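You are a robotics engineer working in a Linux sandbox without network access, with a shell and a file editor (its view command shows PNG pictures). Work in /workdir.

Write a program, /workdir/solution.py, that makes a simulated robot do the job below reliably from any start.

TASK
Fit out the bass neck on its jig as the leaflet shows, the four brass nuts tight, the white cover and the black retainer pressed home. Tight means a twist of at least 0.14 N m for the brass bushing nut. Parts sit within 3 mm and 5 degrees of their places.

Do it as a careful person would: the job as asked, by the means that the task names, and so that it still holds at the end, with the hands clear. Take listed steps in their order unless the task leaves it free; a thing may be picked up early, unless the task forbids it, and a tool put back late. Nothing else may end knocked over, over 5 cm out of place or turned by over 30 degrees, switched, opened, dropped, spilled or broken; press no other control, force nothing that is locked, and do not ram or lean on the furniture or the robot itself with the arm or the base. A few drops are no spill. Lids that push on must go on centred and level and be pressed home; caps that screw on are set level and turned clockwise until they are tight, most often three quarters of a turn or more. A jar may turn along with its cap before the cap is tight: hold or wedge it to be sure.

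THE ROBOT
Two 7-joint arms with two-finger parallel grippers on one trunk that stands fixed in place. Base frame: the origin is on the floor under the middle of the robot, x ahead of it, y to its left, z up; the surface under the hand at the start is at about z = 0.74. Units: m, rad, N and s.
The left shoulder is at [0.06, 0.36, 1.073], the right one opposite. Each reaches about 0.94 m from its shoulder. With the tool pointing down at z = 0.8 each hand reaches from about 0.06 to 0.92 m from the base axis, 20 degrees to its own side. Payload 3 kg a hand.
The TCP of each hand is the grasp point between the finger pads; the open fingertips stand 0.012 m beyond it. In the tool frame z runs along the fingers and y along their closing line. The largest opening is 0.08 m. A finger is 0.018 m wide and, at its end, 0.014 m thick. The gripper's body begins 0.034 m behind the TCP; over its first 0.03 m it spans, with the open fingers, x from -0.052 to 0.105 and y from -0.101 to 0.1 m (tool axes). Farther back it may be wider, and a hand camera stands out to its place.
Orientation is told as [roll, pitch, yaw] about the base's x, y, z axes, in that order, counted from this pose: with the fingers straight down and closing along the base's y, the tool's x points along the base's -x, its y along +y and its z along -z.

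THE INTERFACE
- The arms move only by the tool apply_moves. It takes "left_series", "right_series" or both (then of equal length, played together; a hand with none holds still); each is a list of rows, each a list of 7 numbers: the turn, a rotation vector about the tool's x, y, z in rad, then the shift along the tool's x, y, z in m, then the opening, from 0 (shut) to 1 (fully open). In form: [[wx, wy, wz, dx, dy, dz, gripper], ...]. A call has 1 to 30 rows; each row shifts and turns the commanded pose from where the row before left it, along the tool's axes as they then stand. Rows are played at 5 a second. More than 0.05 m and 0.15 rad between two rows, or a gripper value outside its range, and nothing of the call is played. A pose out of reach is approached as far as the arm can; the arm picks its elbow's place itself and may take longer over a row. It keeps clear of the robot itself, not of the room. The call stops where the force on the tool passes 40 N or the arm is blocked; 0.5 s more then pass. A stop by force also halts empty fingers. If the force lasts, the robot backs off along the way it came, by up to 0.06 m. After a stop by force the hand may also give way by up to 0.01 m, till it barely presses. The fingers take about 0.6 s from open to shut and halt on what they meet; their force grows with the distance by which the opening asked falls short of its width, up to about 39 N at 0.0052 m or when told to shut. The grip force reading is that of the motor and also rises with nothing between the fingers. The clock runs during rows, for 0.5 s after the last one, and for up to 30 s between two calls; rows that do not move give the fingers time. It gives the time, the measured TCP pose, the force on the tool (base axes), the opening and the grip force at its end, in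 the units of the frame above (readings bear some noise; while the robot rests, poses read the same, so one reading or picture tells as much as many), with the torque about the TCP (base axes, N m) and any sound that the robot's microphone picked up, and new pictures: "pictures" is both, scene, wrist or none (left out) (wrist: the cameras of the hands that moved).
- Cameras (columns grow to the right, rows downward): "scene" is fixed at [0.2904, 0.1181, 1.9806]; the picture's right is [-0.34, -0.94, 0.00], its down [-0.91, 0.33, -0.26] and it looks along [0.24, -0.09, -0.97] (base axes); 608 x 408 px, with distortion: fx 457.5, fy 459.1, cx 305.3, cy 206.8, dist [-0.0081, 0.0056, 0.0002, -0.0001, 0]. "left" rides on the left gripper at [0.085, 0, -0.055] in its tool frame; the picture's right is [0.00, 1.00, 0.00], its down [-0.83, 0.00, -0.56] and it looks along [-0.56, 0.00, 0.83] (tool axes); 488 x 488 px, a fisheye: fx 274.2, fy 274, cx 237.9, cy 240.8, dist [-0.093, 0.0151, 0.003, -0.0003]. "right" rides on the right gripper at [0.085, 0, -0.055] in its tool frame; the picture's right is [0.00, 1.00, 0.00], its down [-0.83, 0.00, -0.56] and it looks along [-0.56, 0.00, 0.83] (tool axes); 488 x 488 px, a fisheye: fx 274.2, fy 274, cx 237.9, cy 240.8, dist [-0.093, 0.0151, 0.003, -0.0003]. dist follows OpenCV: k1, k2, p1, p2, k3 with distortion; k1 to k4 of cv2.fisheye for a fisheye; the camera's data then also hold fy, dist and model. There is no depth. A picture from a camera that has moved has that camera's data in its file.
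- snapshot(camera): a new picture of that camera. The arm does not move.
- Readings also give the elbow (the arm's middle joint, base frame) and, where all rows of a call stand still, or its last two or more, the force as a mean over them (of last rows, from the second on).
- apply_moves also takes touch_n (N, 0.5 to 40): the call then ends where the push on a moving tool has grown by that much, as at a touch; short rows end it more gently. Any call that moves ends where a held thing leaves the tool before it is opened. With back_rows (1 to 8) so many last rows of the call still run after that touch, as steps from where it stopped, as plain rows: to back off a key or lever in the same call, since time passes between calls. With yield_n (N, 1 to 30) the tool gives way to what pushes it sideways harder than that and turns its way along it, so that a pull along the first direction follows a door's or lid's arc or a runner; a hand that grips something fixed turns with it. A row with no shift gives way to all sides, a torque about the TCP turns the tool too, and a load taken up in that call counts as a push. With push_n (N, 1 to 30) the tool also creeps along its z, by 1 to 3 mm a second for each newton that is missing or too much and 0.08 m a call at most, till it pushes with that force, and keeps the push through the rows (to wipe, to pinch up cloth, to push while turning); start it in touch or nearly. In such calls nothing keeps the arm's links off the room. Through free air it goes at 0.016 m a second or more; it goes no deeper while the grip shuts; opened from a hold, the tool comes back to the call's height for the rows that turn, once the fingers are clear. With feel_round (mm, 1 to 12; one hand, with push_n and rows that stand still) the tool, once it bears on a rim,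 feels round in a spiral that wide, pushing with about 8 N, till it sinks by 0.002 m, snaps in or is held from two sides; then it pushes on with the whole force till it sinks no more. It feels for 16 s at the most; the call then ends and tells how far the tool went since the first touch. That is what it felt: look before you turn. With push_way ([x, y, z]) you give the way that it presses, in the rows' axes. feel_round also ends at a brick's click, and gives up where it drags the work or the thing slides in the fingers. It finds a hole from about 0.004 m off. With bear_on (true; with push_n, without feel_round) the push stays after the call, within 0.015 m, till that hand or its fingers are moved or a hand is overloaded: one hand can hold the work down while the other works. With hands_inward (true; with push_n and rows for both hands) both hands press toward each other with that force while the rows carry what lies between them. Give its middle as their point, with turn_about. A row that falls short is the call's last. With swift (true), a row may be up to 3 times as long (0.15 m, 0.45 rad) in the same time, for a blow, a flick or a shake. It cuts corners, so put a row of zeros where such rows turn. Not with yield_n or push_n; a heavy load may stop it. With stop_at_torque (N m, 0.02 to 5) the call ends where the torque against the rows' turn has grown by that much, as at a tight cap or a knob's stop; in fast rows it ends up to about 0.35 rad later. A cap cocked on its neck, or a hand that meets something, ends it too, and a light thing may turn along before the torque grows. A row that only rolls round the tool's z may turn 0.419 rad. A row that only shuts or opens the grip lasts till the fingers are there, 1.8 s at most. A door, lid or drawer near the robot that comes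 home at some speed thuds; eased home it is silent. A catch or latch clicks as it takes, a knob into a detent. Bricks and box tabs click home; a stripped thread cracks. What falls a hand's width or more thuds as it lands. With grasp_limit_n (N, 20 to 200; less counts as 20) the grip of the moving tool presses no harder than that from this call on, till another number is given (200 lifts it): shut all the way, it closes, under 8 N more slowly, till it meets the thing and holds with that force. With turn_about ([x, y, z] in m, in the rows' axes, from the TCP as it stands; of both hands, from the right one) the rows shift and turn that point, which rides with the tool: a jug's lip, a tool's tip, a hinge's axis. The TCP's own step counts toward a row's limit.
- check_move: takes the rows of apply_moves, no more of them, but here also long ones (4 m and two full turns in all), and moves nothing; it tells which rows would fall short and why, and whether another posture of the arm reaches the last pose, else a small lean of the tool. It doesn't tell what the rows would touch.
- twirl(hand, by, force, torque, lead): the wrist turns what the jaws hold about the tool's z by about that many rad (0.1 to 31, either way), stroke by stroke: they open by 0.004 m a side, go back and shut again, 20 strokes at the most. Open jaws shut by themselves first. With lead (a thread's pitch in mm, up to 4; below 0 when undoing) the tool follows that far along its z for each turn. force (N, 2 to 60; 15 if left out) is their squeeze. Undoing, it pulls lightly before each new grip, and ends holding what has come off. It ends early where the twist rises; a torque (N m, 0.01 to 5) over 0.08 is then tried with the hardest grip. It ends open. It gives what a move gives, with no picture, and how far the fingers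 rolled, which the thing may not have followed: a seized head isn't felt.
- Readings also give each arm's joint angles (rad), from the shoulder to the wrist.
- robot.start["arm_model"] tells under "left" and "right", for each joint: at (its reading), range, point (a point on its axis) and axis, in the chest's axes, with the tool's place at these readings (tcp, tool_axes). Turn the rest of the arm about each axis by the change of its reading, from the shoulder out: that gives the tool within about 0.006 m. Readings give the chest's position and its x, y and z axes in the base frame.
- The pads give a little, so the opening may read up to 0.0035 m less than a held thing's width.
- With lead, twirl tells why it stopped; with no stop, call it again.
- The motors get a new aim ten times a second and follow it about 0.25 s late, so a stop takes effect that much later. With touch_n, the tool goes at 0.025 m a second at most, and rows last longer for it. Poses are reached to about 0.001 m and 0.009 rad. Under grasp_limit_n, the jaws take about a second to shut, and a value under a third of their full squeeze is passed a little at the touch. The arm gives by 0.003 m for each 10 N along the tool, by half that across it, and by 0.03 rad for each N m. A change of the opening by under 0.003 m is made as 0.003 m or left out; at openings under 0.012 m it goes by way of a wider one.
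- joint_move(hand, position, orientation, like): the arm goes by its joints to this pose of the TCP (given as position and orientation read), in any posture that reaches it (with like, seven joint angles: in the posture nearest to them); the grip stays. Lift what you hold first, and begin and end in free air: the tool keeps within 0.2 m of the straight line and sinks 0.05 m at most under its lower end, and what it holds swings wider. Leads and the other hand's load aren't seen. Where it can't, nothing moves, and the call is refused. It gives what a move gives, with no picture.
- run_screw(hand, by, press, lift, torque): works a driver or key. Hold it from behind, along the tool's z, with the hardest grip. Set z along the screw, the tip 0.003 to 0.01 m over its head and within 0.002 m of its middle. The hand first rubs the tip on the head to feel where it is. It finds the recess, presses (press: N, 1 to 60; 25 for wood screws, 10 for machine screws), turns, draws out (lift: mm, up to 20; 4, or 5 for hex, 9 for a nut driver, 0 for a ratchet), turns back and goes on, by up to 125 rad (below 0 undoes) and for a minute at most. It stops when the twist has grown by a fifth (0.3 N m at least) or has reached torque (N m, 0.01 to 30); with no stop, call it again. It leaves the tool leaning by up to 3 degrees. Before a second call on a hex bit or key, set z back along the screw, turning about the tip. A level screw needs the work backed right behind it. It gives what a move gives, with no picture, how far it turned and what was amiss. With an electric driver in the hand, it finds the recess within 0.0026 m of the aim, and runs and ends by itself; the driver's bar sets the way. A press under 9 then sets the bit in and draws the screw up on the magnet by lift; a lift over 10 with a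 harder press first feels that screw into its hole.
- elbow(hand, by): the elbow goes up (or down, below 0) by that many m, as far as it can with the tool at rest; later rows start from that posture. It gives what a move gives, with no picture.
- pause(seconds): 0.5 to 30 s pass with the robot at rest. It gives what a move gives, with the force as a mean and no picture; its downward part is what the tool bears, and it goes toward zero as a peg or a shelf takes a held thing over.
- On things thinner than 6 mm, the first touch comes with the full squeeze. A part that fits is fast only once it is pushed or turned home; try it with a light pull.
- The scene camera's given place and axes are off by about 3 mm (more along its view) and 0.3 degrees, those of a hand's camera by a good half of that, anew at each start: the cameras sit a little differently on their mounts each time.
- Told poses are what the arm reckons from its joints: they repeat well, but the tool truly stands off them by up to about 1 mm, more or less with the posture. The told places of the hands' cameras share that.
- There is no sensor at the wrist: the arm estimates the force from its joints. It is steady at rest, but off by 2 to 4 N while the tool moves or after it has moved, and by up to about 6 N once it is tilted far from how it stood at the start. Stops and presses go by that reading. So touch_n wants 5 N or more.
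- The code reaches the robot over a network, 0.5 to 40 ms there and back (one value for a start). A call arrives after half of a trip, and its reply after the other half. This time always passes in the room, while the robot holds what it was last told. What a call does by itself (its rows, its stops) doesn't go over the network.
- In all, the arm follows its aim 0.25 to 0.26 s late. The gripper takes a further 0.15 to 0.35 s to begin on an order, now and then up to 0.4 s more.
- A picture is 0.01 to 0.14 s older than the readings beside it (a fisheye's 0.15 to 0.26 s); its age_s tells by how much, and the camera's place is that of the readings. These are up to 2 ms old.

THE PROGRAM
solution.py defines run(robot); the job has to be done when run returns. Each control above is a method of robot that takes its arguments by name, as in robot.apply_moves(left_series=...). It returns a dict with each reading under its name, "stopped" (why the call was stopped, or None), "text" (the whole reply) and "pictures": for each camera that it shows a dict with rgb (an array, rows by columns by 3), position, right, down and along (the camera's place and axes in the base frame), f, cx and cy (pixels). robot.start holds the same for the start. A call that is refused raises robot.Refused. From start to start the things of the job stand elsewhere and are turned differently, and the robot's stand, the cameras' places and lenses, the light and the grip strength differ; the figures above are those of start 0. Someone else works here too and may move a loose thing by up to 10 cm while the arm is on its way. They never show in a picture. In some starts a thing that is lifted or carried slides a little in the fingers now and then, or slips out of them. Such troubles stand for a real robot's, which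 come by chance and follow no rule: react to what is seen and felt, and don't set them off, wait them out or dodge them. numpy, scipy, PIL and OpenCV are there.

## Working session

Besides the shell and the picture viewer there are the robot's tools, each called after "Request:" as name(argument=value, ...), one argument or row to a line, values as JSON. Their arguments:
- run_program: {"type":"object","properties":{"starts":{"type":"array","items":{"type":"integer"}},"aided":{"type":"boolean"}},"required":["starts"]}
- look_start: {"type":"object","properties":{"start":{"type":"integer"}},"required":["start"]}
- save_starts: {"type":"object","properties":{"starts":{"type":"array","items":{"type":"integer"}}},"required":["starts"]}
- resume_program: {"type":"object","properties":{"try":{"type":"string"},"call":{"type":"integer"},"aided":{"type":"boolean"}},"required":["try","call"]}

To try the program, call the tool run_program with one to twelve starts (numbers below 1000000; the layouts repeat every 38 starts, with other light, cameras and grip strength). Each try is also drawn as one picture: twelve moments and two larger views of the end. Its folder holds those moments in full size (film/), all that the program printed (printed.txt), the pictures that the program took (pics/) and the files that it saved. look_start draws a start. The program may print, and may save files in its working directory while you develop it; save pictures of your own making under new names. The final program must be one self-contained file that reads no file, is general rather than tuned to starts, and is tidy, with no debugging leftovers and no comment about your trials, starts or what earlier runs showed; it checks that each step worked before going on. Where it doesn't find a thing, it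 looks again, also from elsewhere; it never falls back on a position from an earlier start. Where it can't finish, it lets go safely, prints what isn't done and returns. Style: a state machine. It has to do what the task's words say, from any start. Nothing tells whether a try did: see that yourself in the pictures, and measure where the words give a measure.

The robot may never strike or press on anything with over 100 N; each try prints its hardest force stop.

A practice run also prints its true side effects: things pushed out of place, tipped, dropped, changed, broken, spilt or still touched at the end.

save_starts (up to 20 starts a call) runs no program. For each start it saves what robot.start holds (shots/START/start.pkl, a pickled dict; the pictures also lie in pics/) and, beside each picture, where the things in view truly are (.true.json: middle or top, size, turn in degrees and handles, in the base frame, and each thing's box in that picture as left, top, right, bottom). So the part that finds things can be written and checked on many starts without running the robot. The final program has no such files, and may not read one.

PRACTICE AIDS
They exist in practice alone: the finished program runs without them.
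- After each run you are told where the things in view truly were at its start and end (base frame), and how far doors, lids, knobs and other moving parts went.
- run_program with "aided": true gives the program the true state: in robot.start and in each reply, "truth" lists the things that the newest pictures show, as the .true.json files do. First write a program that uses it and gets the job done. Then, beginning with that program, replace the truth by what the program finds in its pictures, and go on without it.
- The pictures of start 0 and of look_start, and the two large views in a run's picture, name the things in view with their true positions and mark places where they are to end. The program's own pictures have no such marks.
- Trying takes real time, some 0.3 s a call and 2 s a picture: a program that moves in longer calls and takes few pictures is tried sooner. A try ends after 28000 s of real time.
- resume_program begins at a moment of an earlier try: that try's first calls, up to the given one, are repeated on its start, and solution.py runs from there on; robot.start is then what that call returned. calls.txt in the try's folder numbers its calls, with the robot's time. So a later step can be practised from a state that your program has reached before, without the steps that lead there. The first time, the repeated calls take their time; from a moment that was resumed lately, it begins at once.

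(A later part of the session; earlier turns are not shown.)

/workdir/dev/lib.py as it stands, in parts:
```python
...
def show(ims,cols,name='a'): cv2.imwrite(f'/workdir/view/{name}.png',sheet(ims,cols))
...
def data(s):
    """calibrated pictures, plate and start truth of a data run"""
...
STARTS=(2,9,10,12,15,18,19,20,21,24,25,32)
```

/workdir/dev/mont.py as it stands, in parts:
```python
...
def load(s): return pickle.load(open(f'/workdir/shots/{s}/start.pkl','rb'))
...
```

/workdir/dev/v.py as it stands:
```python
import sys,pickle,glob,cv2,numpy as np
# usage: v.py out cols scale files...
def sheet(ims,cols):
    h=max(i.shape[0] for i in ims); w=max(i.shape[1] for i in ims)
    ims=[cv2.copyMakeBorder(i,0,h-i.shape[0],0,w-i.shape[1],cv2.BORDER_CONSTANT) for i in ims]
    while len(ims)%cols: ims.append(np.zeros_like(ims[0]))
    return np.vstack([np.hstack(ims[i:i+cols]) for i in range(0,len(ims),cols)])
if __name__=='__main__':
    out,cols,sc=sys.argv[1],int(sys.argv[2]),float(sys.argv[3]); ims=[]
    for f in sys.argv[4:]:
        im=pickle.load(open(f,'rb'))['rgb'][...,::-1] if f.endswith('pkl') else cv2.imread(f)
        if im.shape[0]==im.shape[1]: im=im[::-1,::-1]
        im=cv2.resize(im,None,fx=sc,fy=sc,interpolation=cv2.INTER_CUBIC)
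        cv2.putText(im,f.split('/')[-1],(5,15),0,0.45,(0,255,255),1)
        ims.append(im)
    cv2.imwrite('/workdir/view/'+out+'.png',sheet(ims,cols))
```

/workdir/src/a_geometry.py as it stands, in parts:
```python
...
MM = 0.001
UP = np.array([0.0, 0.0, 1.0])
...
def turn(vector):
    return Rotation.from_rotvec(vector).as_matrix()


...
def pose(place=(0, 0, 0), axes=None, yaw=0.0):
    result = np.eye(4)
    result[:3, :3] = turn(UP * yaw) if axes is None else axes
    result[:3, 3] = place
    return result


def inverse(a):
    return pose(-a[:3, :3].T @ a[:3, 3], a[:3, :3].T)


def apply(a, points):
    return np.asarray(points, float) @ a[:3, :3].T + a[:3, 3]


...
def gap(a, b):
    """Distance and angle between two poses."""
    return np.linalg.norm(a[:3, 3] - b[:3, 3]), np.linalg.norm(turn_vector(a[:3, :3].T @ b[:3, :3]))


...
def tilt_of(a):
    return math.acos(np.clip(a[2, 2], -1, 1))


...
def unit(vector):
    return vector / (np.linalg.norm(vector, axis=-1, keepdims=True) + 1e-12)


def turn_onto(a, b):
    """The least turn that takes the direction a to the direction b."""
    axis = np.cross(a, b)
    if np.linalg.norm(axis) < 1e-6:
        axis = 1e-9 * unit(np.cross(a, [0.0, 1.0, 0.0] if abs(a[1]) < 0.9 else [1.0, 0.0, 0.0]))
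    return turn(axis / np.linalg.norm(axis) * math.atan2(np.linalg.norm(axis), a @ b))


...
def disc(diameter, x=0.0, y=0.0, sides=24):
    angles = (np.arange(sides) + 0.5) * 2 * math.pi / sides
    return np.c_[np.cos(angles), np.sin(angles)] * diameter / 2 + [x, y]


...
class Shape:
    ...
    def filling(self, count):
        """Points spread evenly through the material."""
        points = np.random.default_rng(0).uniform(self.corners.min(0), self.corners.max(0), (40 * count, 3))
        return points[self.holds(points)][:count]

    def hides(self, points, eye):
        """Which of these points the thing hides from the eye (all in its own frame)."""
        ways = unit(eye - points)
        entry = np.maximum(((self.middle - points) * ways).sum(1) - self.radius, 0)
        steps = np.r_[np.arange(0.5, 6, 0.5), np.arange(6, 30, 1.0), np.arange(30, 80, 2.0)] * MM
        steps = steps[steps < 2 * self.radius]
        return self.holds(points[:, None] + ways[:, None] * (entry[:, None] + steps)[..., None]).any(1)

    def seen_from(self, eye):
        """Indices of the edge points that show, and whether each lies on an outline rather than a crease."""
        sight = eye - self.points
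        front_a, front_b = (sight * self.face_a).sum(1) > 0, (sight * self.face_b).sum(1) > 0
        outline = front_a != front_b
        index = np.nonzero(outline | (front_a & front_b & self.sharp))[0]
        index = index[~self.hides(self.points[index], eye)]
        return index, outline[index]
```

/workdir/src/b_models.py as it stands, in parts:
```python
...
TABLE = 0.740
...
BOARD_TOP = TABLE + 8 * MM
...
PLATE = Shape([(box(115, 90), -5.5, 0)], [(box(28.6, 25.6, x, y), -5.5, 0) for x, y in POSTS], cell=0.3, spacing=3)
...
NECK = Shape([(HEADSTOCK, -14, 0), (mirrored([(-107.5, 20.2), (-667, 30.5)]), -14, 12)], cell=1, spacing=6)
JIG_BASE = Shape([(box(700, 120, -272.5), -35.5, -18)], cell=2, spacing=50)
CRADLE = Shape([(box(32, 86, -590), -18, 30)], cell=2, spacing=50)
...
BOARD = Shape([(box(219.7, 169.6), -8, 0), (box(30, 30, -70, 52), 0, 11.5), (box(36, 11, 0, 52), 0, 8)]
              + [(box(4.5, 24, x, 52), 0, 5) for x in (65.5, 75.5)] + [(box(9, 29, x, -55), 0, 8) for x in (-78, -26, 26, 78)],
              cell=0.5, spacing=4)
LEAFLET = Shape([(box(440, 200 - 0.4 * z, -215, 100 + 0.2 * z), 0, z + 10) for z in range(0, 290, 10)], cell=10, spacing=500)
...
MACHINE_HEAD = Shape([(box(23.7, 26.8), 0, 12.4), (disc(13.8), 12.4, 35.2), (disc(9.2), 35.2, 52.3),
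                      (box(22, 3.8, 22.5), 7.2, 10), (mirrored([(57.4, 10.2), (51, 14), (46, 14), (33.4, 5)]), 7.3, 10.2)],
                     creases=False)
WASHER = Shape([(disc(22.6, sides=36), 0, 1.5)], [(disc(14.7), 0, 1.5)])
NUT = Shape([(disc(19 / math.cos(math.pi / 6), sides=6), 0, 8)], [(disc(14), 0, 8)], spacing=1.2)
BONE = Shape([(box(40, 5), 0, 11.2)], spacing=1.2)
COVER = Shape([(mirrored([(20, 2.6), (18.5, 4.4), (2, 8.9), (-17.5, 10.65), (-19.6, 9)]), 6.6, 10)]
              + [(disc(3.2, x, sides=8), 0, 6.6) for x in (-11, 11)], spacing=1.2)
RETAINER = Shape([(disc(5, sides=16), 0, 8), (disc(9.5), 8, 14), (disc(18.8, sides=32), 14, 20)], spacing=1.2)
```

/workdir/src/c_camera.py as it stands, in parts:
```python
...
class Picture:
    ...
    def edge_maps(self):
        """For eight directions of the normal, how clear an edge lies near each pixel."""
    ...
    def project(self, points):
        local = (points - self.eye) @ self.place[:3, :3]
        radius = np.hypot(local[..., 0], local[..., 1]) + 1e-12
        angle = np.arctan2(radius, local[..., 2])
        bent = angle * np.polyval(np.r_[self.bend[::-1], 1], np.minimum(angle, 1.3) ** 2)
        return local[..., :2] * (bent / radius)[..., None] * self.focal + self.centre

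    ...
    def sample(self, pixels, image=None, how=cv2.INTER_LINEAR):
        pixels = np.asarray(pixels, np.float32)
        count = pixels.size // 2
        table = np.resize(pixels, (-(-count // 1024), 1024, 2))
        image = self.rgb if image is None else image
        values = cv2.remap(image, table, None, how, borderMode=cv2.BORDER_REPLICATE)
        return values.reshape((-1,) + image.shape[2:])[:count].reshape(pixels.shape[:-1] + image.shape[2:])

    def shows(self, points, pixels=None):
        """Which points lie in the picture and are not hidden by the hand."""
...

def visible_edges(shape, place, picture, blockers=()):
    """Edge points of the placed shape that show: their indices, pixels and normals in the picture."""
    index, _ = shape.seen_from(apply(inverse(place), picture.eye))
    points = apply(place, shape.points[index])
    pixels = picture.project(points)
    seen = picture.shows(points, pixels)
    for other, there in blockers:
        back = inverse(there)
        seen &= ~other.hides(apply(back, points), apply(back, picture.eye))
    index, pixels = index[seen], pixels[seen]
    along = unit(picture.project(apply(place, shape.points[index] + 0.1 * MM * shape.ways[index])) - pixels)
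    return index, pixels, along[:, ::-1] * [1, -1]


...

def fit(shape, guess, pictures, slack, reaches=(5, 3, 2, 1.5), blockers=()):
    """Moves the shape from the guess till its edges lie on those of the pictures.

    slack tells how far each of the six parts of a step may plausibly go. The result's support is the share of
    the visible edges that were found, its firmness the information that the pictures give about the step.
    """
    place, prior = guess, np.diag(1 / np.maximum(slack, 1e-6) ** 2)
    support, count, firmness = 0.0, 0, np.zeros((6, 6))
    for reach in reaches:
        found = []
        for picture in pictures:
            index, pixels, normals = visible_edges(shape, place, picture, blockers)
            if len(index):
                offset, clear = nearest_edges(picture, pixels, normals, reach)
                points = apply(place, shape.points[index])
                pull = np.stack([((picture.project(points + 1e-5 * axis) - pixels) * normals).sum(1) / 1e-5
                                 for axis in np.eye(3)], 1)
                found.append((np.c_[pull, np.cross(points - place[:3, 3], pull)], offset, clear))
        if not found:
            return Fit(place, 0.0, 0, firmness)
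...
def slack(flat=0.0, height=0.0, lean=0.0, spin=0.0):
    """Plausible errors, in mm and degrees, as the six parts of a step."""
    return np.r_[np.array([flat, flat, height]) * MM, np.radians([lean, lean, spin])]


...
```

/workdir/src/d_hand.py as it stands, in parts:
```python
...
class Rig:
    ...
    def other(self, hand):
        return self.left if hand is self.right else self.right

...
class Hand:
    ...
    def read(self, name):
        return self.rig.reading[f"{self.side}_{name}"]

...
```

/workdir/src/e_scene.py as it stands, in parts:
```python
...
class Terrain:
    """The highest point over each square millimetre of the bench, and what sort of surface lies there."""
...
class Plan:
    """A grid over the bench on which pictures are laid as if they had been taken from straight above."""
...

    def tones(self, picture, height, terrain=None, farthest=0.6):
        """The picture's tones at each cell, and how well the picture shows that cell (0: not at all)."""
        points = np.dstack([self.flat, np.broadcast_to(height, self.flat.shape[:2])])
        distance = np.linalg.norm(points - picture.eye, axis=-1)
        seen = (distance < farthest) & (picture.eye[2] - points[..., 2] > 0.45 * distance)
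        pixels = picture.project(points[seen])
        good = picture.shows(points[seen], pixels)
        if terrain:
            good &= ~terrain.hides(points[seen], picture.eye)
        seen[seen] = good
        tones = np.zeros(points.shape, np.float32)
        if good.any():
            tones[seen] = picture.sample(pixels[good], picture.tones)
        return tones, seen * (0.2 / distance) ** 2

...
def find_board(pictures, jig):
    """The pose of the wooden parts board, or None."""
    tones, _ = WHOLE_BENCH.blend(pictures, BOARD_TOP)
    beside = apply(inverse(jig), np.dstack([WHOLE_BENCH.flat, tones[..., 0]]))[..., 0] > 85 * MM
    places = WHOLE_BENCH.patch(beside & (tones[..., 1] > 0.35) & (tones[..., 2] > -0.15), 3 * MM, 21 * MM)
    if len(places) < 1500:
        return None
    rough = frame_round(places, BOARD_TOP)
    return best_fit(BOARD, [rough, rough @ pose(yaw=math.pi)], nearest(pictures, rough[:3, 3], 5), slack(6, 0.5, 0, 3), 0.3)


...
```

View /workdir/view/a.png

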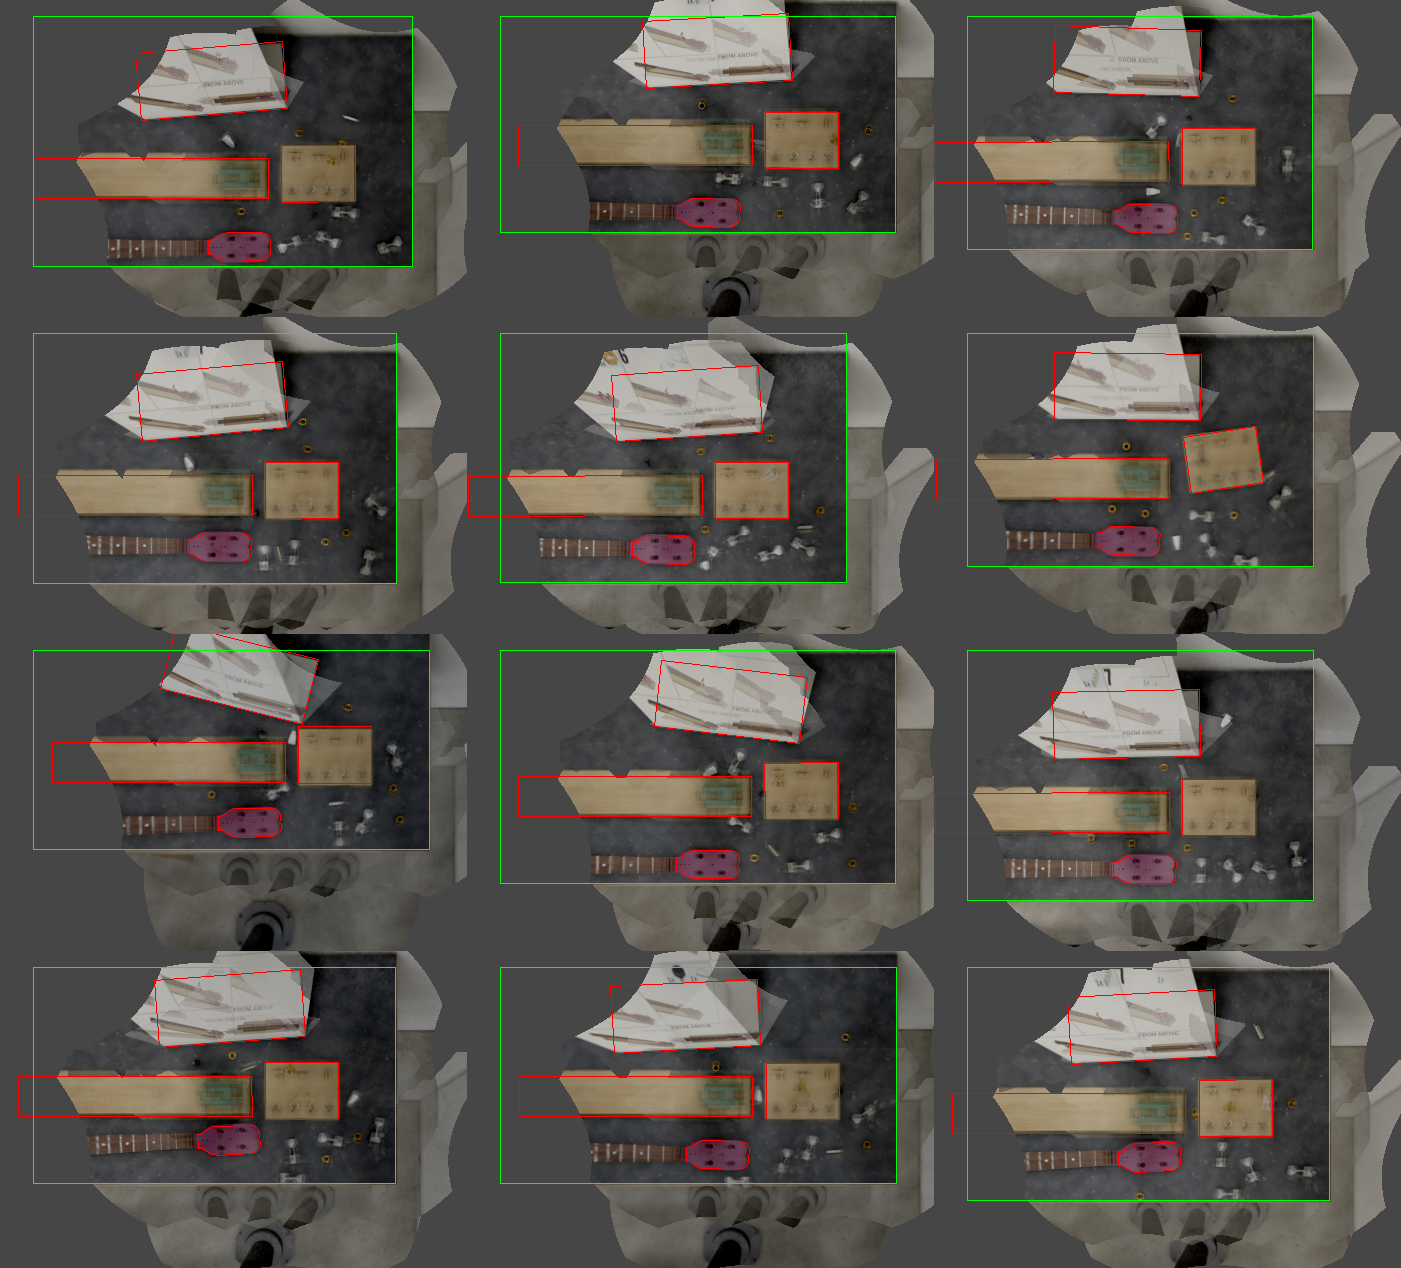

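```bash
cd /workdir && python3 - <<'EOF'
s=open('src/c_camera.py').read()
s=s.replace('''def visible_edges(shape, place, picture, blockers=()):''','''def visible_edges(shape, place, picture, terrain=None):''')
s=s.replace('''    for other, there in blockers:
        back = inverse(there)
        seen &= ~other.hides(apply(back, points), apply(back, picture.eye))
''','''    if terrain:
        seen &= ~terrain.hides(points, picture.eye)
''')
s=s.replace("reaches=(5, 3, 2, 1.5), blockers=()):","reaches=(5, 3, 2, 1.5), terrain=None):")
s=s.replace("visible_edges(shape, place, picture, blockers)","visible_edges(shape, place, picture, terrain)")
s=s.replace("index, _ = shape.seen_from(apply(inverse(place), picture.eye))","index = shape.seen_from(apply(inverse(place), picture.eye))")
open('src/c_camera.py','w').write(s)
s=open('src/a_geometry.py').read()
i=s.index('    def seen_from')
s=s[:i]+'''    def seen_from(self, eye):
        """Indices of the edge points that show from the eye (own frame)."""
        sight = eye - self.points
        front_a, front_b = (sight * self.face_a).sum(1) > 0, (sight * self.face_b).sum(1) > 0
        index = np.nonzero((front_a != front_b) | (front_a & front_b & self.sharp))[0]
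        return index[~self.hides(self.points[index], eye)]
'''
open('src/a_geometry.py','w').write(s)
s=open('dev/lib.py').read()
s=s.replace("blockers=()","terrain=None").replace("blockers","terrain")
open('dev/lib.py','w').write(s)
EOF
cat > src/f_finder.py <<'EOF'


# ---------------------------------------------------------------- finding the loose parts

def spread_directions(count):
    height, angle = 1 - (2 * np.arange(count) + 1) / count, np.arange(count) * math.pi * (3 - math.sqrt(5))
    return np.c_[np.sqrt(1 - height ** 2) * np.cos(angle), np.sqrt(1 - height ** 2) * np.sin(angle), height]


SIGHT_LINES = spread_directions(300)
LEANS = [turn(angle * np.array([math.cos(way), math.sin(way), 0])) for angle, count in ((0.3, 8), (0.6, 12))
         for way in np.arange(count) * 2 * math.pi / count]


class Kind:
    """A sort of loose part.

    rests are its directions that may point up when it lies still, period is the turn about its axis (degrees) after
    which it looks the same, lightness and warmth are the ranges of its tones.
    """

    def __init__(self, name, shape, count, rests, period, lightness, warmth):
        self.name, self.shape, self.count, self.period = name, shape, count, period
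        self.rests, self.tones = unit(np.array(rests, float)), np.array([lightness, warmth])
        self.filling = shape.filling(150)

    @functools.cached_property
    def outlines(self):
        """For each line of sight, an even choice of the edge points that show."""
        seen = [self.shape.seen_from(self.shape.middle + 0.2 * way) for way in SIGHT_LINES]
        return np.array([index[np.linspace(0, len(index) - 1, 48).astype(int)] for index in seen])

    @functools.cache
    def attitudes(self, leaning):
        """The axes that the part may have on level ground, or also leaning on something."""
        found = []
        for up in self.rests:
            axial = abs(up[2]) > 0.99
            for yaw in np.radians(np.arange(0, self.period if axial else 360, 10)):
                axes = turn(UP * yaw) @ turn_onto(up, UP)
                found += [axes] + [lean @ axes for lean in LEANS if leaning and axial]
        return np.array(found)


HEADS = Kind("machine head", MACHINE_HEAD, 4, [UP, (0, 1, -0.22), (0, -1, -0.22), (1, 0, -0.1), (-0.62, 0, -0.78)], 360,
             (-0.1, 1.1), (-0.15, 0.35))
WASHERS = Kind("washer", WASHER, 4, [UP], 10, (-0.1, 1.3), (-0.15, 0.45))
NUTS = Kind("brass nut", NUT, 4, [UP, (1, 0, 0)], 60, (-0.8, 1.5), (0.5, 1.5))
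BONES = Kind("bone nut", BONE, 1, [UP, (0, 1, 0)], 180, (0.3, 1.6), (0.0, 0.35))
RETAINERS = Kind("retainer", RETAINER, 1, [UP, -UP, (0.9, 0, 0.44)], 10, (-1.2, 0.35), (-0.15, 0.3))
COVERS = Kind("cover", COVER, 1, [UP, -UP, (0, 0.6, 0.8), (0, -0.6, 0.8)], 360, (0.3, 1.7), (-0.1, 0.3))
KINDS = (HEADS, WASHERS, NUTS, BONES, RETAINERS, COVERS)

Sighting = collections.namedtuple("Sighting", "kind place score resting")


def peaks(plan, values, least):
    """The places where the values are highest for 12 mm around, the highest first."""
    top = (values > least) & (values >= cv2.dilate(values, plan.disc(12 * MM)))
    return list(plan.flat[top][np.argsort(-values[top])])


def odd_spots(plan, pictures, terrain):
    """Places whose tones differ from those of the surface that should lie there."""
    level, surface = terrain.at(plan.flat), terrain.surface[terrain.cells(plan.flat)]
    even = cv2.morphologyEx(level, cv2.MORPH_GRADIENT, plan.disc(2 * MM)) < 1 * MM
    total, weights = np.zeros((2,) + level.shape, np.float32)
    for picture in pictures:
        tones, weight = plan.tones(picture, level, terrain)
        for sort in (GREY, WOOD, PAINT):
            mask = (weight > 0) & even & (surface == sort)
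            if mask.sum() > 100:
                rest = (tones - np.median(tones[mask], 0)) / [0.3, 0.12, 0.06]
                for width in (25 * MM, 12 * MM):
                    plain = mask / (1 + (rest ** 2).sum(2)) ** 2
                    sums = cv2.GaussianBlur(np.dstack([rest * plain[..., None], plain]).astype(np.float32), (0, 0), width / plan.cell)
                    rest -= sums[..., :3] / (sums[..., 3:] + 0.02)
                total += mask * weight * np.minimum(np.linalg.norm(rest, axis=2), 2.5)
                weights += mask * weight
    total, weights = (cv2.GaussianBlur(one, (0, 0), 4 * MM / plan.cell) for one in (total, weights))
    return peaks(plan, total / (weights + 0.15), 0.5)


def round_spots(plan, pictures, terrain):
    """Places above which a faint circle like the head of a standing retainer shows."""
    size = round(12 * MM / plan.cell)
    x, y = np.mgrid[-size:size + 1, -size:size + 1] * plan.cell
    ring = np.exp(-((np.hypot(x, y) - 9.4 * MM) / (0.7 * plan.cell)) ** 2)
    kernels = [ring * wave(2 * np.arctan2(y, x)) / ring.sum() for wave in (np.cos, np.sin)]
    found = []
    for level in (TABLE, BOARD_TOP):
        total, weights = 0, 0
        for picture in pictures:
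            tones, weight = plan.tones(picture, level + 19.5 * MM, terrain)
            along, across = np.gradient(tones[..., 0])
            trust = cv2.erode(weight.astype(np.float32), np.ones((3, 3))) / (along ** 2 + across ** 2 + 0.025 ** 2)
            for wave, kernel in zip((along ** 2 - across ** 2, 2 * along * across), kernels):
                total = total + cv2.filter2D(wave * trust, -1, kernel)
            weights = weights + cv2.filter2D(weight, -1, ring / ring.sum())
        there = (np.abs(terrain.at(plan.flat) - level) < 2 * MM) & (terrain.surface[terrain.cells(plan.flat)] != CLUTTER)
        found.append(there * total / (weights + 0.5))
    return peaks(plan, np.max(found, 0).astype(np.float32), 0.1)


def levels_near(terrain, spot, radius):
    """The heights of the surfaces round the spot, the widest first."""
    around = terrain.at(spot[:2] + radius * np.mgrid[-1:1:9j, -1:1:9j].reshape(2, -1).T)
    levels, counts = np.unique(around.round(4), return_counts=True)
    return levels[np.argsort(-counts)]


def guesses(kind, spot, pictures, terrain, count):
    """The poses near the spot at which the part's edges would lie best on those of the pictures."""
    shape, found = kind.shape, []
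    levels = levels_near(terrain, spot, 0.8 * shape.radius)
    axes = kind.attitudes(len(levels) > 1 and kind is not HEADS)
    lowest = ((shape.corners - shape.middle) @ axes[:, 2].T).min(0)
    steps = np.arange(-1, 1.01, 0.125 if kind is HEADS else 0.2) * max(0.55 * shape.radius, 10 * MM)
    offsets = np.array([(x, y, 0) for x in steps for y in steps])
    for level in levels[:2]:
        middles = np.r_[spot[:2], level] - lowest[:, None] * UP
        score = np.zeros((len(axes), len(offsets)))
        for picture in pictures:
            index = kind.outlines[(np.einsum("oji,oj->oi", axes, picture.eye - middles) @ SIGHT_LINES.T).argmax(1)]
            points = (shape.points[index] - shape.middle) @ axes.transpose(0, 2, 1) + middles[:, None]
            pixels = picture.project(points)
            along = picture.project(points + 0.1 * MM * shape.ways[index] @ axes.transpose(0, 2, 1)) - pixels
            normal = np.rint(np.arctan2(along[..., 1], along[..., 0]) * 8 / math.pi + 4).astype(int) % 8
            _, rows, columns = picture.edge_maps.shape
            cells = (normal * rows * columns + np.rint(pixels) @ [1, columns]).astype(np.int32)
            shifts = (np.rint(picture.project(middles[0] + offsets) - picture.project(middles[0])) @ [1, columns]).astype(np.int32)
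            score += picture.edge_maps.take(cells[..., None] + shifts, mode="clip").mean(1) / len(pictures)
        found += [(row.max(), pose(middle + offsets[row.argmax()] - one @ shape.middle, one))
                  for row, middle, one in zip(score, middles, axes)]
    chosen = []
    for score, place in sorted(found, key=lambda pair: -pair[0])[:200]:
        if len(chosen) < count and not sunk(kind, place, terrain, 0.25) and all(gap(place, other)[1] > 0.4 for _, other in chosen):
            chosen.append((score, place))
    return chosen


def sunk(kind, place, terrain, share):
    points = apply(place, kind.filling)
    return np.mean(points[:, 2] < terrain.at(points) - 1.5 * MM) > share


def middle_of(kind, place):
    return apply(place, kind.shape.middle)


def tones_fit(kind, place, pictures):
    points = apply(place, kind.filling)
    tones = np.median([np.median(picture.sample(picture.project(points), picture.tones), 0) for picture in pictures], 0)[:2]
    return bool(((kind.tones[:, 0] < tones) & (tones < kind.tones[:, 1])).all())


def at_rest(kind, place, terrain):
    """The pose that the part would have on a level surface, if the given one is close to such; else None."""
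    up = kind.rests[(kind.rests @ place[2, :3]).argmax()]
    middle = middle_of(kind, place)
    axes = turn_onto(place[:3, :3] @ up, UP) @ place[:3, :3]
    drop = ((kind.shape.corners - kind.shape.middle) @ axes[2]).min()
    level = min(levels_near(terrain, middle, 0.5 * kind.shape.radius), key=lambda one: abs(middle[2] + drop - one))
    if abs(up[2]) > 0.99 and up @ place[2, :3] > math.cos(0.13) and abs(middle[2] + drop - level) < 2.5 * MM:
        return pose(np.r_[middle[:2], level - drop] - axes @ kind.shape.middle, axes)
    return None


def refine(kind, guess, pictures, terrain):
    """The sighting that a guess leads to, or None."""
    spin = 0 if kind.period <= 10 else 6
    found = fit(kind.shape, guess, pictures, slack(2, 1.5, 6, spin or 6 * (abs(guess[2, 2]) < 0.99)), (4, 3, 2, 2, 1.5), terrain)
    level = at_rest(kind, found.place, terrain)
    if level is not None:
        resting = fit(kind.shape, level, pictures, slack(2, 0.1, 0, spin), (2, 1.5), terrain)
        if resting.support > found.support - 0.08:
            found = resting
        else:
            level = None
    if found.count < 15 * len(pictures) or sunk(kind, found.place, terrain, 0.15) or not tones_fit(kind, found.place, pictures):
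        return None
    return Sighting(kind, found.place, found.support - 0.05 * (level is None), level is not None)


def best_pictures(pictures, spot, terrain, count):
    """Those of the pictures that show the surroundings of the spot best."""
    centre = np.r_[spot[:2], terrain.at(spot) + 8 * MM]
    points = centre + np.array([[0, 0, 0], [1, 1, 0], [1, -1, 0], [-1, 1, 0], [-1, -1, 0]]) * 8 * MM
    ranked = []
    for picture in pictures:
        shown = (picture.shows(points) & ~terrain.hides(points, picture.eye)).mean()
        way = picture.eye - centre
        if shown > 0.7 and np.linalg.norm(way) < 0.5:
            ranked.append((np.linalg.norm(way) / (shown * unit(way)[2]) ** 0.5, picture))
    ranked.sort(key=lambda pair: pair[0])
    return [picture for cost, picture in ranked[:count] if cost < 2 * ranked[0][0]]


def identify(kind, spot, pictures, terrain):
    """The best sighting of such a part near the spot, or None."""
    views = best_pictures(pictures, spot, terrain, 4)
    if not views:
        return None
    starts = guesses(kind, spot, views, terrain, 4)
    found = [refine(kind, place, views, terrain) for score, place in starts
             if score > max(0.2, 0.85 * starts[0][0]) and tones_fit(kind, place, views)]
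    return max(filter(None, found), key=lambda one: one.score, default=None)
EOF
cd dev && cat > t4.py <<'EOF'
from lib import *
from t3 import tp
import time
np.set_printoptions(linewidth=250,suppress=True)
KN={'mach':HEADS,'head':WASHERS,'bras':NUTS,'bone':BONES,'trus':COVERS,'roun':RETAINERS}
def scene(s):
    V,G,T=data(s); N,B,Lf,tb=pickle.load(open(f'/workdir/dev/st{s}.pkl','rb'))
    te=Terrain(); te.add(JIG_BASE,G,WOOD); te.add(PLATE,G,PAINT); te.add(CRADLE,G); te.add(BOARD,B,WOOD); te.add(NECK,N); te.add(LEAFLET,Lf)
    return V,G,[t for t in T if t['name'][:4] in KN],te,tb[0]
if __name__=='__main__':
  for s in STARTS:
    V,G,T,te,c=scene(s); t0=time.time()
    plan=Plan(c+.004,G[:2,3]+[.33,.25],1.5*MM)
    A=odd_spots(plan,V[1:12],te); t1=time.time(); Rr=round_spots(plan,V[1:12],te); t2=time.time()
    out=[]
    for t in T:
        d=[np.linalg.norm(a-t['centre'][:2]) for a in A]; i=int(np.argmin(d)); out.append(f"{t['name'][:2]}{i}:{d[i]*1e3:.0f}")
        if t['name'][:4]=='roun': d=[np.linalg.norm(a-t['centre'][:2]) for a in Rr]; i=int(np.argmin(d)); out.append(f"R{i}:{d[i]*1e3:.0f}")
    print(s,len(A),len(Rr),round(t1-t0,1),round(t2-t1,1),' '.join(out))
EOF
python3 t4.py
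```

```text
2 69 141 3.5 3.5 ma12:22 ma14:22 ma18:5 ma15:15 he21:9 he19:9 he33:9 he28:9 bo17:4 br5:1 br6:1 br8:3 br7:0 tr4:12 ro36:3 R0:1
9 82 145 3.3 3.5 ma10:11 ma15:21 ma18:13 ma16:15 he22:9 he24:9 he25:8 he28:9 bo14:14 br8:1 br7:0 br5:1 br6:1 tr9:6 ro34:2 R1:2
10 72 141 3.4 4.2 ma14:24 ma15:18 ma18:23 ma17:22 he20:10 he22:10 he31:9 he27:10 bo12:5 br7:1 br5:0 br9:2 br10:3 tr4:7 ro33:4 R0:1
12 71 123 4.8 4.5 ma7:18 ma18:14 ma17:18 ma15:19 he20:9 he24:9 he30:8 he29:10 bo13:3 br6:1 br10:3 br8:0 br5:1 tr4:1 ro16:5 R24:3
15 90 165 4.1 4.1 ma13:16 ma15:18 ma8:25 ma10:21 he19:10 he25:8 he29:8 he26:10 bo17:3 br9:1 br7:1 br5:3 br4:1 tr6:1 ro18:1 R2:3
18 90 110 4.0 3.7 ma16:22 ma6:19 ma9:18 ma14:21 he24:9 he29:9 he31:9 he27:9 bo17:9 br5:2 br11:8 br8:1 br4:1 tr7:4 ro19:7 R79:89
19 70 119 3.3 3.6 ma19:23 ma10:23 ma24:14 ma20:17 he28:9 he30:9 he32:9 he31:9 bo26:2 br5:1 br6:1 br7:1 br8:1 tr4:8 ro23:16 R0:0
20 68 134 3.4 3.7 ma13:22 ma14:21 ma11:22 ma16:23 he20:8 he23:8 he26:9 he27:8 bo17:3 br8:2 br10:3 br9:3 br7:5 tr5:4 ro22:7 R5:3
21 80 177 4.1 4.7 ma18:15 ma14:14 ma13:20 ma11:18 he22:10 he26:9 he29:8 he28:9 bo16:9 br5:3 br6:0 br7:2 br4:1 tr12:14 ro20:5 R0:1
24 83 187 4.4 4.9 ma18:22 ma8:19 ma10:23 ma11:20 he21:11 he24:9 he28:8 he25:9 bo13:8 br4:7 br5:2 br6:1 br7:2 tr9:7 ro31:1 R11:13
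25 77 120 4.6 4.6 ma14:13 ma17:15 ma12:23 ma10:22 he26:9 he25:9 he30:9 he28:9 bo19:1 br5:3 br6:3 br4:3 br9:3 tr8:8 ro20:8 R0:0
32 73 149 4.4 4.6 ma10:18 ma8:21 ma13:23 ma11:21 he21:8 he23:8 he31:10 he29:8 bo17:9 br7:4 br9:12 br4:0 br6:2 tr5:6 ro19:2 R0:2
```

```bash
cd /workdir && sed -i 's/slack(6, 0.5, 0, 3), 0.3)/slack(6, 0, 0, 3), 0.3)/' src/e_scene.py && sed -i 's/max(0.55 \* shape.radius, 10 \* MM)/max(0.6 * shape.radius, 10 * MM)/; s/0.125 if kind is HEADS/0.1 if kind is HEADS/' src/f_finder.py && cd dev && python3 t1.py | grep '^18' | cut -c1-200 && cat > t5.py <<'EOF'
from t4 import *
def work(s):
    V,G,T,te,c=scene(s); S=V[1:12]
    plan=Plan(c+.004,G[:2,3]+[.33,.25],1.5*MM)
    A=odd_spots(plan,S,te)[:42]; Rr=round_spots(plan,S,te)[:6]; out=[f'== {s}']
    for K in KINDS:
        t0=time.time(); good={}; bad=[]
        for i,a in enumerate(A+Rr*(K is RETAINERS)):
            f=identify(K,a,S,te)
            if f is None: continue
            m=middle_of(K,f.place); j=int(np.argmin([np.linalg.norm(m-t['centre']) for t in T])); d=np.linalg.norm(m-T[j]['centre'])
            if KN[T[j]['name'][:4]] is K and d<.005:
                if f.score>good.get(j,(0,))[0]: good[j]=(round(f.score,2),round(d*1e3,1),round(math.degrees(tilt_of(f.place))),T[j]['tilt'])
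            else: bad.append((round(f.score,2),T[j]['name'][:2],round(d*1e3)))
        out.append(f"{K.name[:6]} {time.time()-t0:.1f}s {' '.join(f'{a}/{b}mm/{c}:{d}' for a,b,c,d in good.values())} {'MISSING' if len(good)<K.count else ''} | {' '.join(f'{a}{b}{c}' for a,b,c in sorted(set(bad),reverse=True)[:4])}")
    return '\n'.join(out)
if __name__=='__main__':
    import multiprocessing as mp
    cv2.setNumThreads(1)
    with mp.Pool(2) as p:
        for r in p.imap(work,[int(a) for a in sys.argv[1:]] or STARTS): print(r,flush=True)
EOF
OMP_NUM_THREADS=1 python3 t5.py
```

```text
18 plate [-6.4 -4.1 -0.2] neck [ 2.5 -1.2  1.7  1.6  0.6 -1.4] board [237.78, 55.2, -27.5] [-0.0, -0.0, 7.81] leaf [166.78, 173.69, -35.5] [0.0, 0.0, -0.83] tab [-0.264 -0.511] [0.435 0.528] 3.9
== 2
machin 6.9s 0.59/1.3mm/1:0 0.61/1.3mm/1:0 0.61/1.0mm/1:0 0.63/1.5mm/1:0  | 0.34he25 0.3he18 0.25he25 0.24tr65
washer 1.2s 0.7/0.8mm/0:0 0.71/0.5mm/0:0 0.69/1.0mm/0:0 0.73/0.9mm/0:0  | 0.51ma32 0.44ma30 0.4ma27 0.38ma37
brass  1.9s 0.74/0.4mm/0:0 0.73/0.9mm/0:0 0.77/0.7mm/0:0 0.72/0.5mm/41:41  | 0.32br65 0.28tr103 0.28tr57 0.27tr114
bone n 2.5s 0.73/0.5mm/0:0  | 0.57he12 0.48ma30 0.43ma24 0.41ma24
retain 1.9s 0.57/1.4mm/8:0  | 0.54ma27 0.49ma33 0.49ma19 0.48ma28
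cover 7.7s 0.73/0.9mm/0:0  | 0.46ma30 0.46ma27 0.44ma29 0.41ma27
== 9
machin 7.8s 0.64/0.8mm/0:0 0.73/1.1mm/0:0 0.64/1.1mm/0:0 0.65/1.0mm/0:0  | 0.5ro28 0.39he28 0.38bo29 0.36he31
washer 1.2s 0.75/1.0mm/0:0 0.78/1.1mm/0:0 0.78/1.0mm/0:0 0.77/1.2mm/0:0  | 0.55ma34 0.5ma34 0.47ma31 0.46ma33
brass  2.4s 0.81/0.4mm/0:0 0.87/0.7mm/0:0 0.79/0.9mm/0:0 0.82/0.8mm/0:0  | 0.45ma223 0.42br77 0.4br63 0.38br59
bone n 2.6s 0.74/0.8mm/15:15  | 0.54ma24 0.52ma25 0.5tr5 0.5ma24
retain 1.7s 0.62/0.6mm/0:0  | 0.57ma32 0.55ma31 0.49ma33 0.47ma26
cover 7.8s 0.82/0.8mm/0:0  | 0.53ma34 0.51ma27 0.51ma26 0.5ma33
== 10
machin 7.9s 0.63/1.4mm/0:0 0.7/1.0mm/0:0 0.66/0.9mm/0:0 0.66/0.9mm/0:0  | 0.52ma34 0.43ma33 0.42br34 0.33he30
washer 1.3s 0.69/1.5mm/0:0 0.7/0.8mm/0:0 0.76/0.8mm/0:0 0.69/1.0mm/0:0  | 0.45ma36 0.41bo12 0.4ma38 0.38ma35
brass  1.7s 0.68/0.6mm/0:0 0.73/0.6mm/0:0 0.77/0.3mm/0:0 0.74/0.3mm/0:0  | 0.45tr76 0.44ma88 0.39bo53 0.35tr49
bone n 2.4s 0.8/1.2mm/0:0  | 0.51ma25 0.48ma24 0.46ma23 0.44ma25
retain 1.4s 0.53/0.8mm/0:0  | 0.43ma33 0.42bo12 0.37bo54 0.36ma251
cover 7.4s  MISSING | 0.79tr6 0.51ma27 0.51ma26 0.49ma26
== 12
machin 7.6s 0.61/0.9mm/0:0 0.64/1.1mm/2:0 0.63/0.8mm/1:0 0.65/1.0mm/2:0  | 0.43ma30 0.29he30 0.26tr26 0.26he29
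washer 1.4s 0.71/0.6mm/0:0 0.74/0.6mm/0:0 0.71/0.7mm/0:0 0.69/0.6mm/0:0  | 0.42ma41 0.41ma40 0.4ma36 0.36ma32
brass  1.9s 0.73/0.7mm/0:0 0.75/1.5mm/0:0 0.74/0.5mm/0:0 0.75/1.0mm/0:0  | 0.34he82 0.32ro34 0.31he113 0.31br93
bone n 2.3s 0.83/1.0mm/0:0  | 0.49ma25 0.44ma27 0.39tr3 0.39ma27
retain 2.0s 0.49/1.5mm/67:64  | 0.47ma32 0.46ma30 0.46ma27 0.43ma36
cover 7.5s 0.71/0.9mm/0:0  | 0.55bo3 0.54ma27 0.48ma28 0.47ma29
== 15
machin 8.7s 0.65/1.1mm/0:0 0.67/1.3mm/0:0 0.57/0.8mm/0:0 0.67/0.8mm/0:0  | 0.52ma35 0.39he30 0.36br30 0.35tr41
washer 1.2s 0.73/1.1mm/0:0 0.74/1.2mm/0:0 0.78/0.9mm/0:0 0.7/1.0mm/0:0  | 0.45ma32 0.44ma34 0.43ma36 0.42ma34
brass  1.6s 0.75/0.7mm/0:0 0.74/0.8mm/0:0 0.74/1.4mm/0:0 0.78/0.7mm/0:0  | 0.48ro195 0.4br104 0.37tr43 0.37br123
bone n 2.5s 0.83/0.8mm/0:0  | 0.54ma23 0.52ma37 0.5ma26 0.5ma24
retain 1.4s 0.53/0.9mm/0:0  | 0.48bo13 0.44tr60 0.42br53 0.39tr54
cover 7.5s 0.75/0.7mm/18:19  | 0.58ma28 0.52ma33 0.49ma36 0.49ma34
== 18
machin 8.4s 0.64/1.5mm/0:0 0.61/1.1mm/0:0 0.54/1.9mm/0:0 0.56/1.4mm/0:0  | 0.33bo21 0.31bo30 0.29he23 0.26he121
washer 1.2s 0.55/2.5mm/0:0 0.48/2.0mm/0:0 MISSING | 0.43ma32 0.41ma38 0.39bo14 0.35ma42
brass  1.8s 0.59/2.3mm/4:0 0.63/1.3mm/12:0 0.52/0.5mm/0:0 0.64/0.6mm/0:0  | 0.39br125 0.36br91 0.35br112 0.32br79
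bone n 2.7s 0.67/2.9mm/13:13  | 0.51ma26 0.44ma29 0.42ma28 0.41ma28
retain 1.3s 0.56/2.8mm/4:0  | 0.4he133 0.4br70 0.34he112 0.34bo12
cover 7.9s 0.64/2.4mm/7:0  | 0.52ma28 0.47ma33 0.47ma26 0.45ma27
== 19
machin 6.7s 0.55/0.7mm/0:0 0.62/1.4mm/0:0 0.63/1.0mm/1:0 0.64/1.4mm/1:0  | 0.37br148 0.3ma26 0.3he28 0.27he30
washer 1.1s 0.63/0.3mm/0:0 0.66/0.3mm/0:0 0.72/0.3mm/0:0 MISSING | 0.38ma35 0.34ma33 0.34he27 0.32tr58
brass  1.1s 0.72/0.3mm/0:0 0.69/1.6mm/10:0 0.61/0.6mm/0:0 0.6/1.0mm/9:0  | 0.33he29 0.21he30
bone n 2.1s 0.69/0.5mm/0:0  | 0.54he9 0.41he9 0.4tr4 0.4ma26
retain 1.9s 0.55/0.7mm/0:0  | 0.43he8 0.42ma31 0.41ma31 0.41ma30
cover 7.9s  MISSING | 0.73tr5 0.46ma32 0.43bo4 0.41ma36
== 20
machin 8.0s 0.61/2.6mm/0:0 0.62/2.6mm/0:0 0.61/2.2mm/0:0 0.61/1.6mm/0:0  | 0.51ma35 0.47ma30 0.35ma32 0.34ma27
washer 1.4s 0.69/2.5mm/0:0 0.72/2.5mm/0:0 0.63/2.2mm/0:0 0.75/2.3mm/0:0  | 0.4ma38 0.4ma37 0.39he32 0.38he28
brass  2.2s 0.73/3.0mm/0:0 0.74/2.8mm/0:0 0.73/2.3mm/0:0 0.75/2.2mm/0:0  | 0.36he117 0.34he137 0.33ma34 0.32ma78
bone n 2.6s 0.77/2.3mm/0:0  | 0.49ma28 0.48ma24 0.46he13 0.45ma23
retain 1.9s 0.56/2.5mm/147:145  | 0.44ma32 0.42ma27 0.39bo12 0.35ma21
cover 8.5s 0.76/2.4mm/0:0  | 0.49ma39 0.47bo4 0.45ma27 0.45ma26
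== 21
machin 7.4s 0.62/1.3mm/0:0 0.63/1.3mm/0:0 0.65/1.5mm/0:0 0.68/1.6mm/0:0  | 0.37bo21 0.34ro16 0.34bo26 0.33tr30
washer 1.1s 0.7/0.7mm/0:0 0.72/0.5mm/0:0 0.72/0.4mm/0:0 0.71/1.6mm/4:0  | 0.47ma36 0.44ma38 0.41bo16 0.4ma33
brass  1.6s 0.76/0.8mm/0:0 0.74/0.5mm/0:0 0.81/0.5mm/0:0 0.73/0.8mm/0:0  | 0.49br67 0.36br124 0.35br103 0.34br116
bone n 2.5s 0.8/0.8mm/0:0  | 0.57ma23 0.54ma22 0.5tr3 0.49ma29
retain 1.1s 0.66/0.3mm/0:0  | 0.49ma38 0.39bo12 0.37br65 0.36br93
cover 6.3s 0.87/0.3mm/0:0  | 0.57ma28 0.54ma26 0.52ma28 0.5ma27
== 24
machin 7.7s 0.61/2.1mm/0:0 0.64/1.3mm/1:0 0.6/1.9mm/1:0 0.55/1.1mm/0:0  | 0.48ma35 0.37he29 0.36ro38 0.36he44
washer 1.2s 0.68/1.0mm/0:0 0.7/1.2mm/0:0 0.67/0.3mm/0:0 0.74/0.2mm/0:0  | 0.49ma40 0.46ma30 0.42ma32 0.41ma34
brass  1.7s 0.76/0.6mm/0:0 0.69/0.7mm/0:0 0.69/0.9mm/0:0 0.71/1.9mm/4:0  | 0.51he91 0.48br88 0.48br20 0.47ro198
bone n 2.4s  MISSING | 0.51ma26 0.49he11 0.44ma30 0.44ma24
retain 1.9s 0.61/0.9mm/180:180  | 0.52ma32 0.52ma22 0.51ma29 0.5ma34
cover 7.4s 0.77/0.2mm/0:0  | 0.58ma28 0.53ma28 0.5ma30 0.47ma27
== 25
machin 5.7s 0.57/1.7mm/1:0 0.57/1.2mm/1:0 0.61/1.8mm/1:0 0.54/1.3mm/0:0  | 0.37tr43 0.18he16 0.18bo32 0.17br168
washer 1.3s 0.65/1.2mm/0:0 0.65/0.9mm/0:0 0.68/1.2mm/0:0 0.69/1.0mm/0:0  | 0.38ma30 0.34ma36 0.32ma41 0.32ma36
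brass  1.7s 0.64/1.8mm/0:0 0.65/1.2mm/0:0 0.62/2.0mm/10:0 0.65/2.0mm/0:0  | 0.3ro70 0.29ro89 0.25tr75 0.24tr76
bone n 2.4s 0.74/2.0mm/0:0  | 0.4ma25 0.39he10 0.38ma23 0.35ma26
retain 1.7s 0.54/1.6mm/0:0  | 0.41ma26 0.4ma31 0.38ma40 0.36bo11
cover 7.6s 0.73/1.6mm/29:31  | 0.47bo3 0.44ma25 0.42ma39 0.41ma27
== 32
machin 6.5s 0.64/1.1mm/0:0 0.64/1.4mm/1:0 0.67/1.7mm/0:0 0.63/1.8mm/0:0  | 0.38br23 0.36he23 0.31ro47 0.29tr37
washer 1.0s 0.76/1.2mm/0:0 0.76/1.1mm/0:0 0.73/1.2mm/0:0 0.81/1.1mm/0:0  | 0.44ma43 0.4ma36 0.4ma34 0.33ma32
brass  1.7s 0.79/1.2mm/0:0 0.78/0.8mm/0:0 0.7/1.7mm/20:25 0.83/1.5mm/0:0  | 0.4tr29 0.39ro69 0.37br73 0.31ro104
bone n 2.4s 0.82/1.3mm/0:0  | 0.55ma27 0.53ma27 0.48ma30 0.46ma23
retain 1.1s 0.55/0.9mm/0:0  | 0.5ma32 0.5ma24 0.46bo13 0.38bo2
cover 6.2s 0.79/1.2mm/0:0  | 0.54ma29 0.53ma32 0.51ma27 0.5ma26
```

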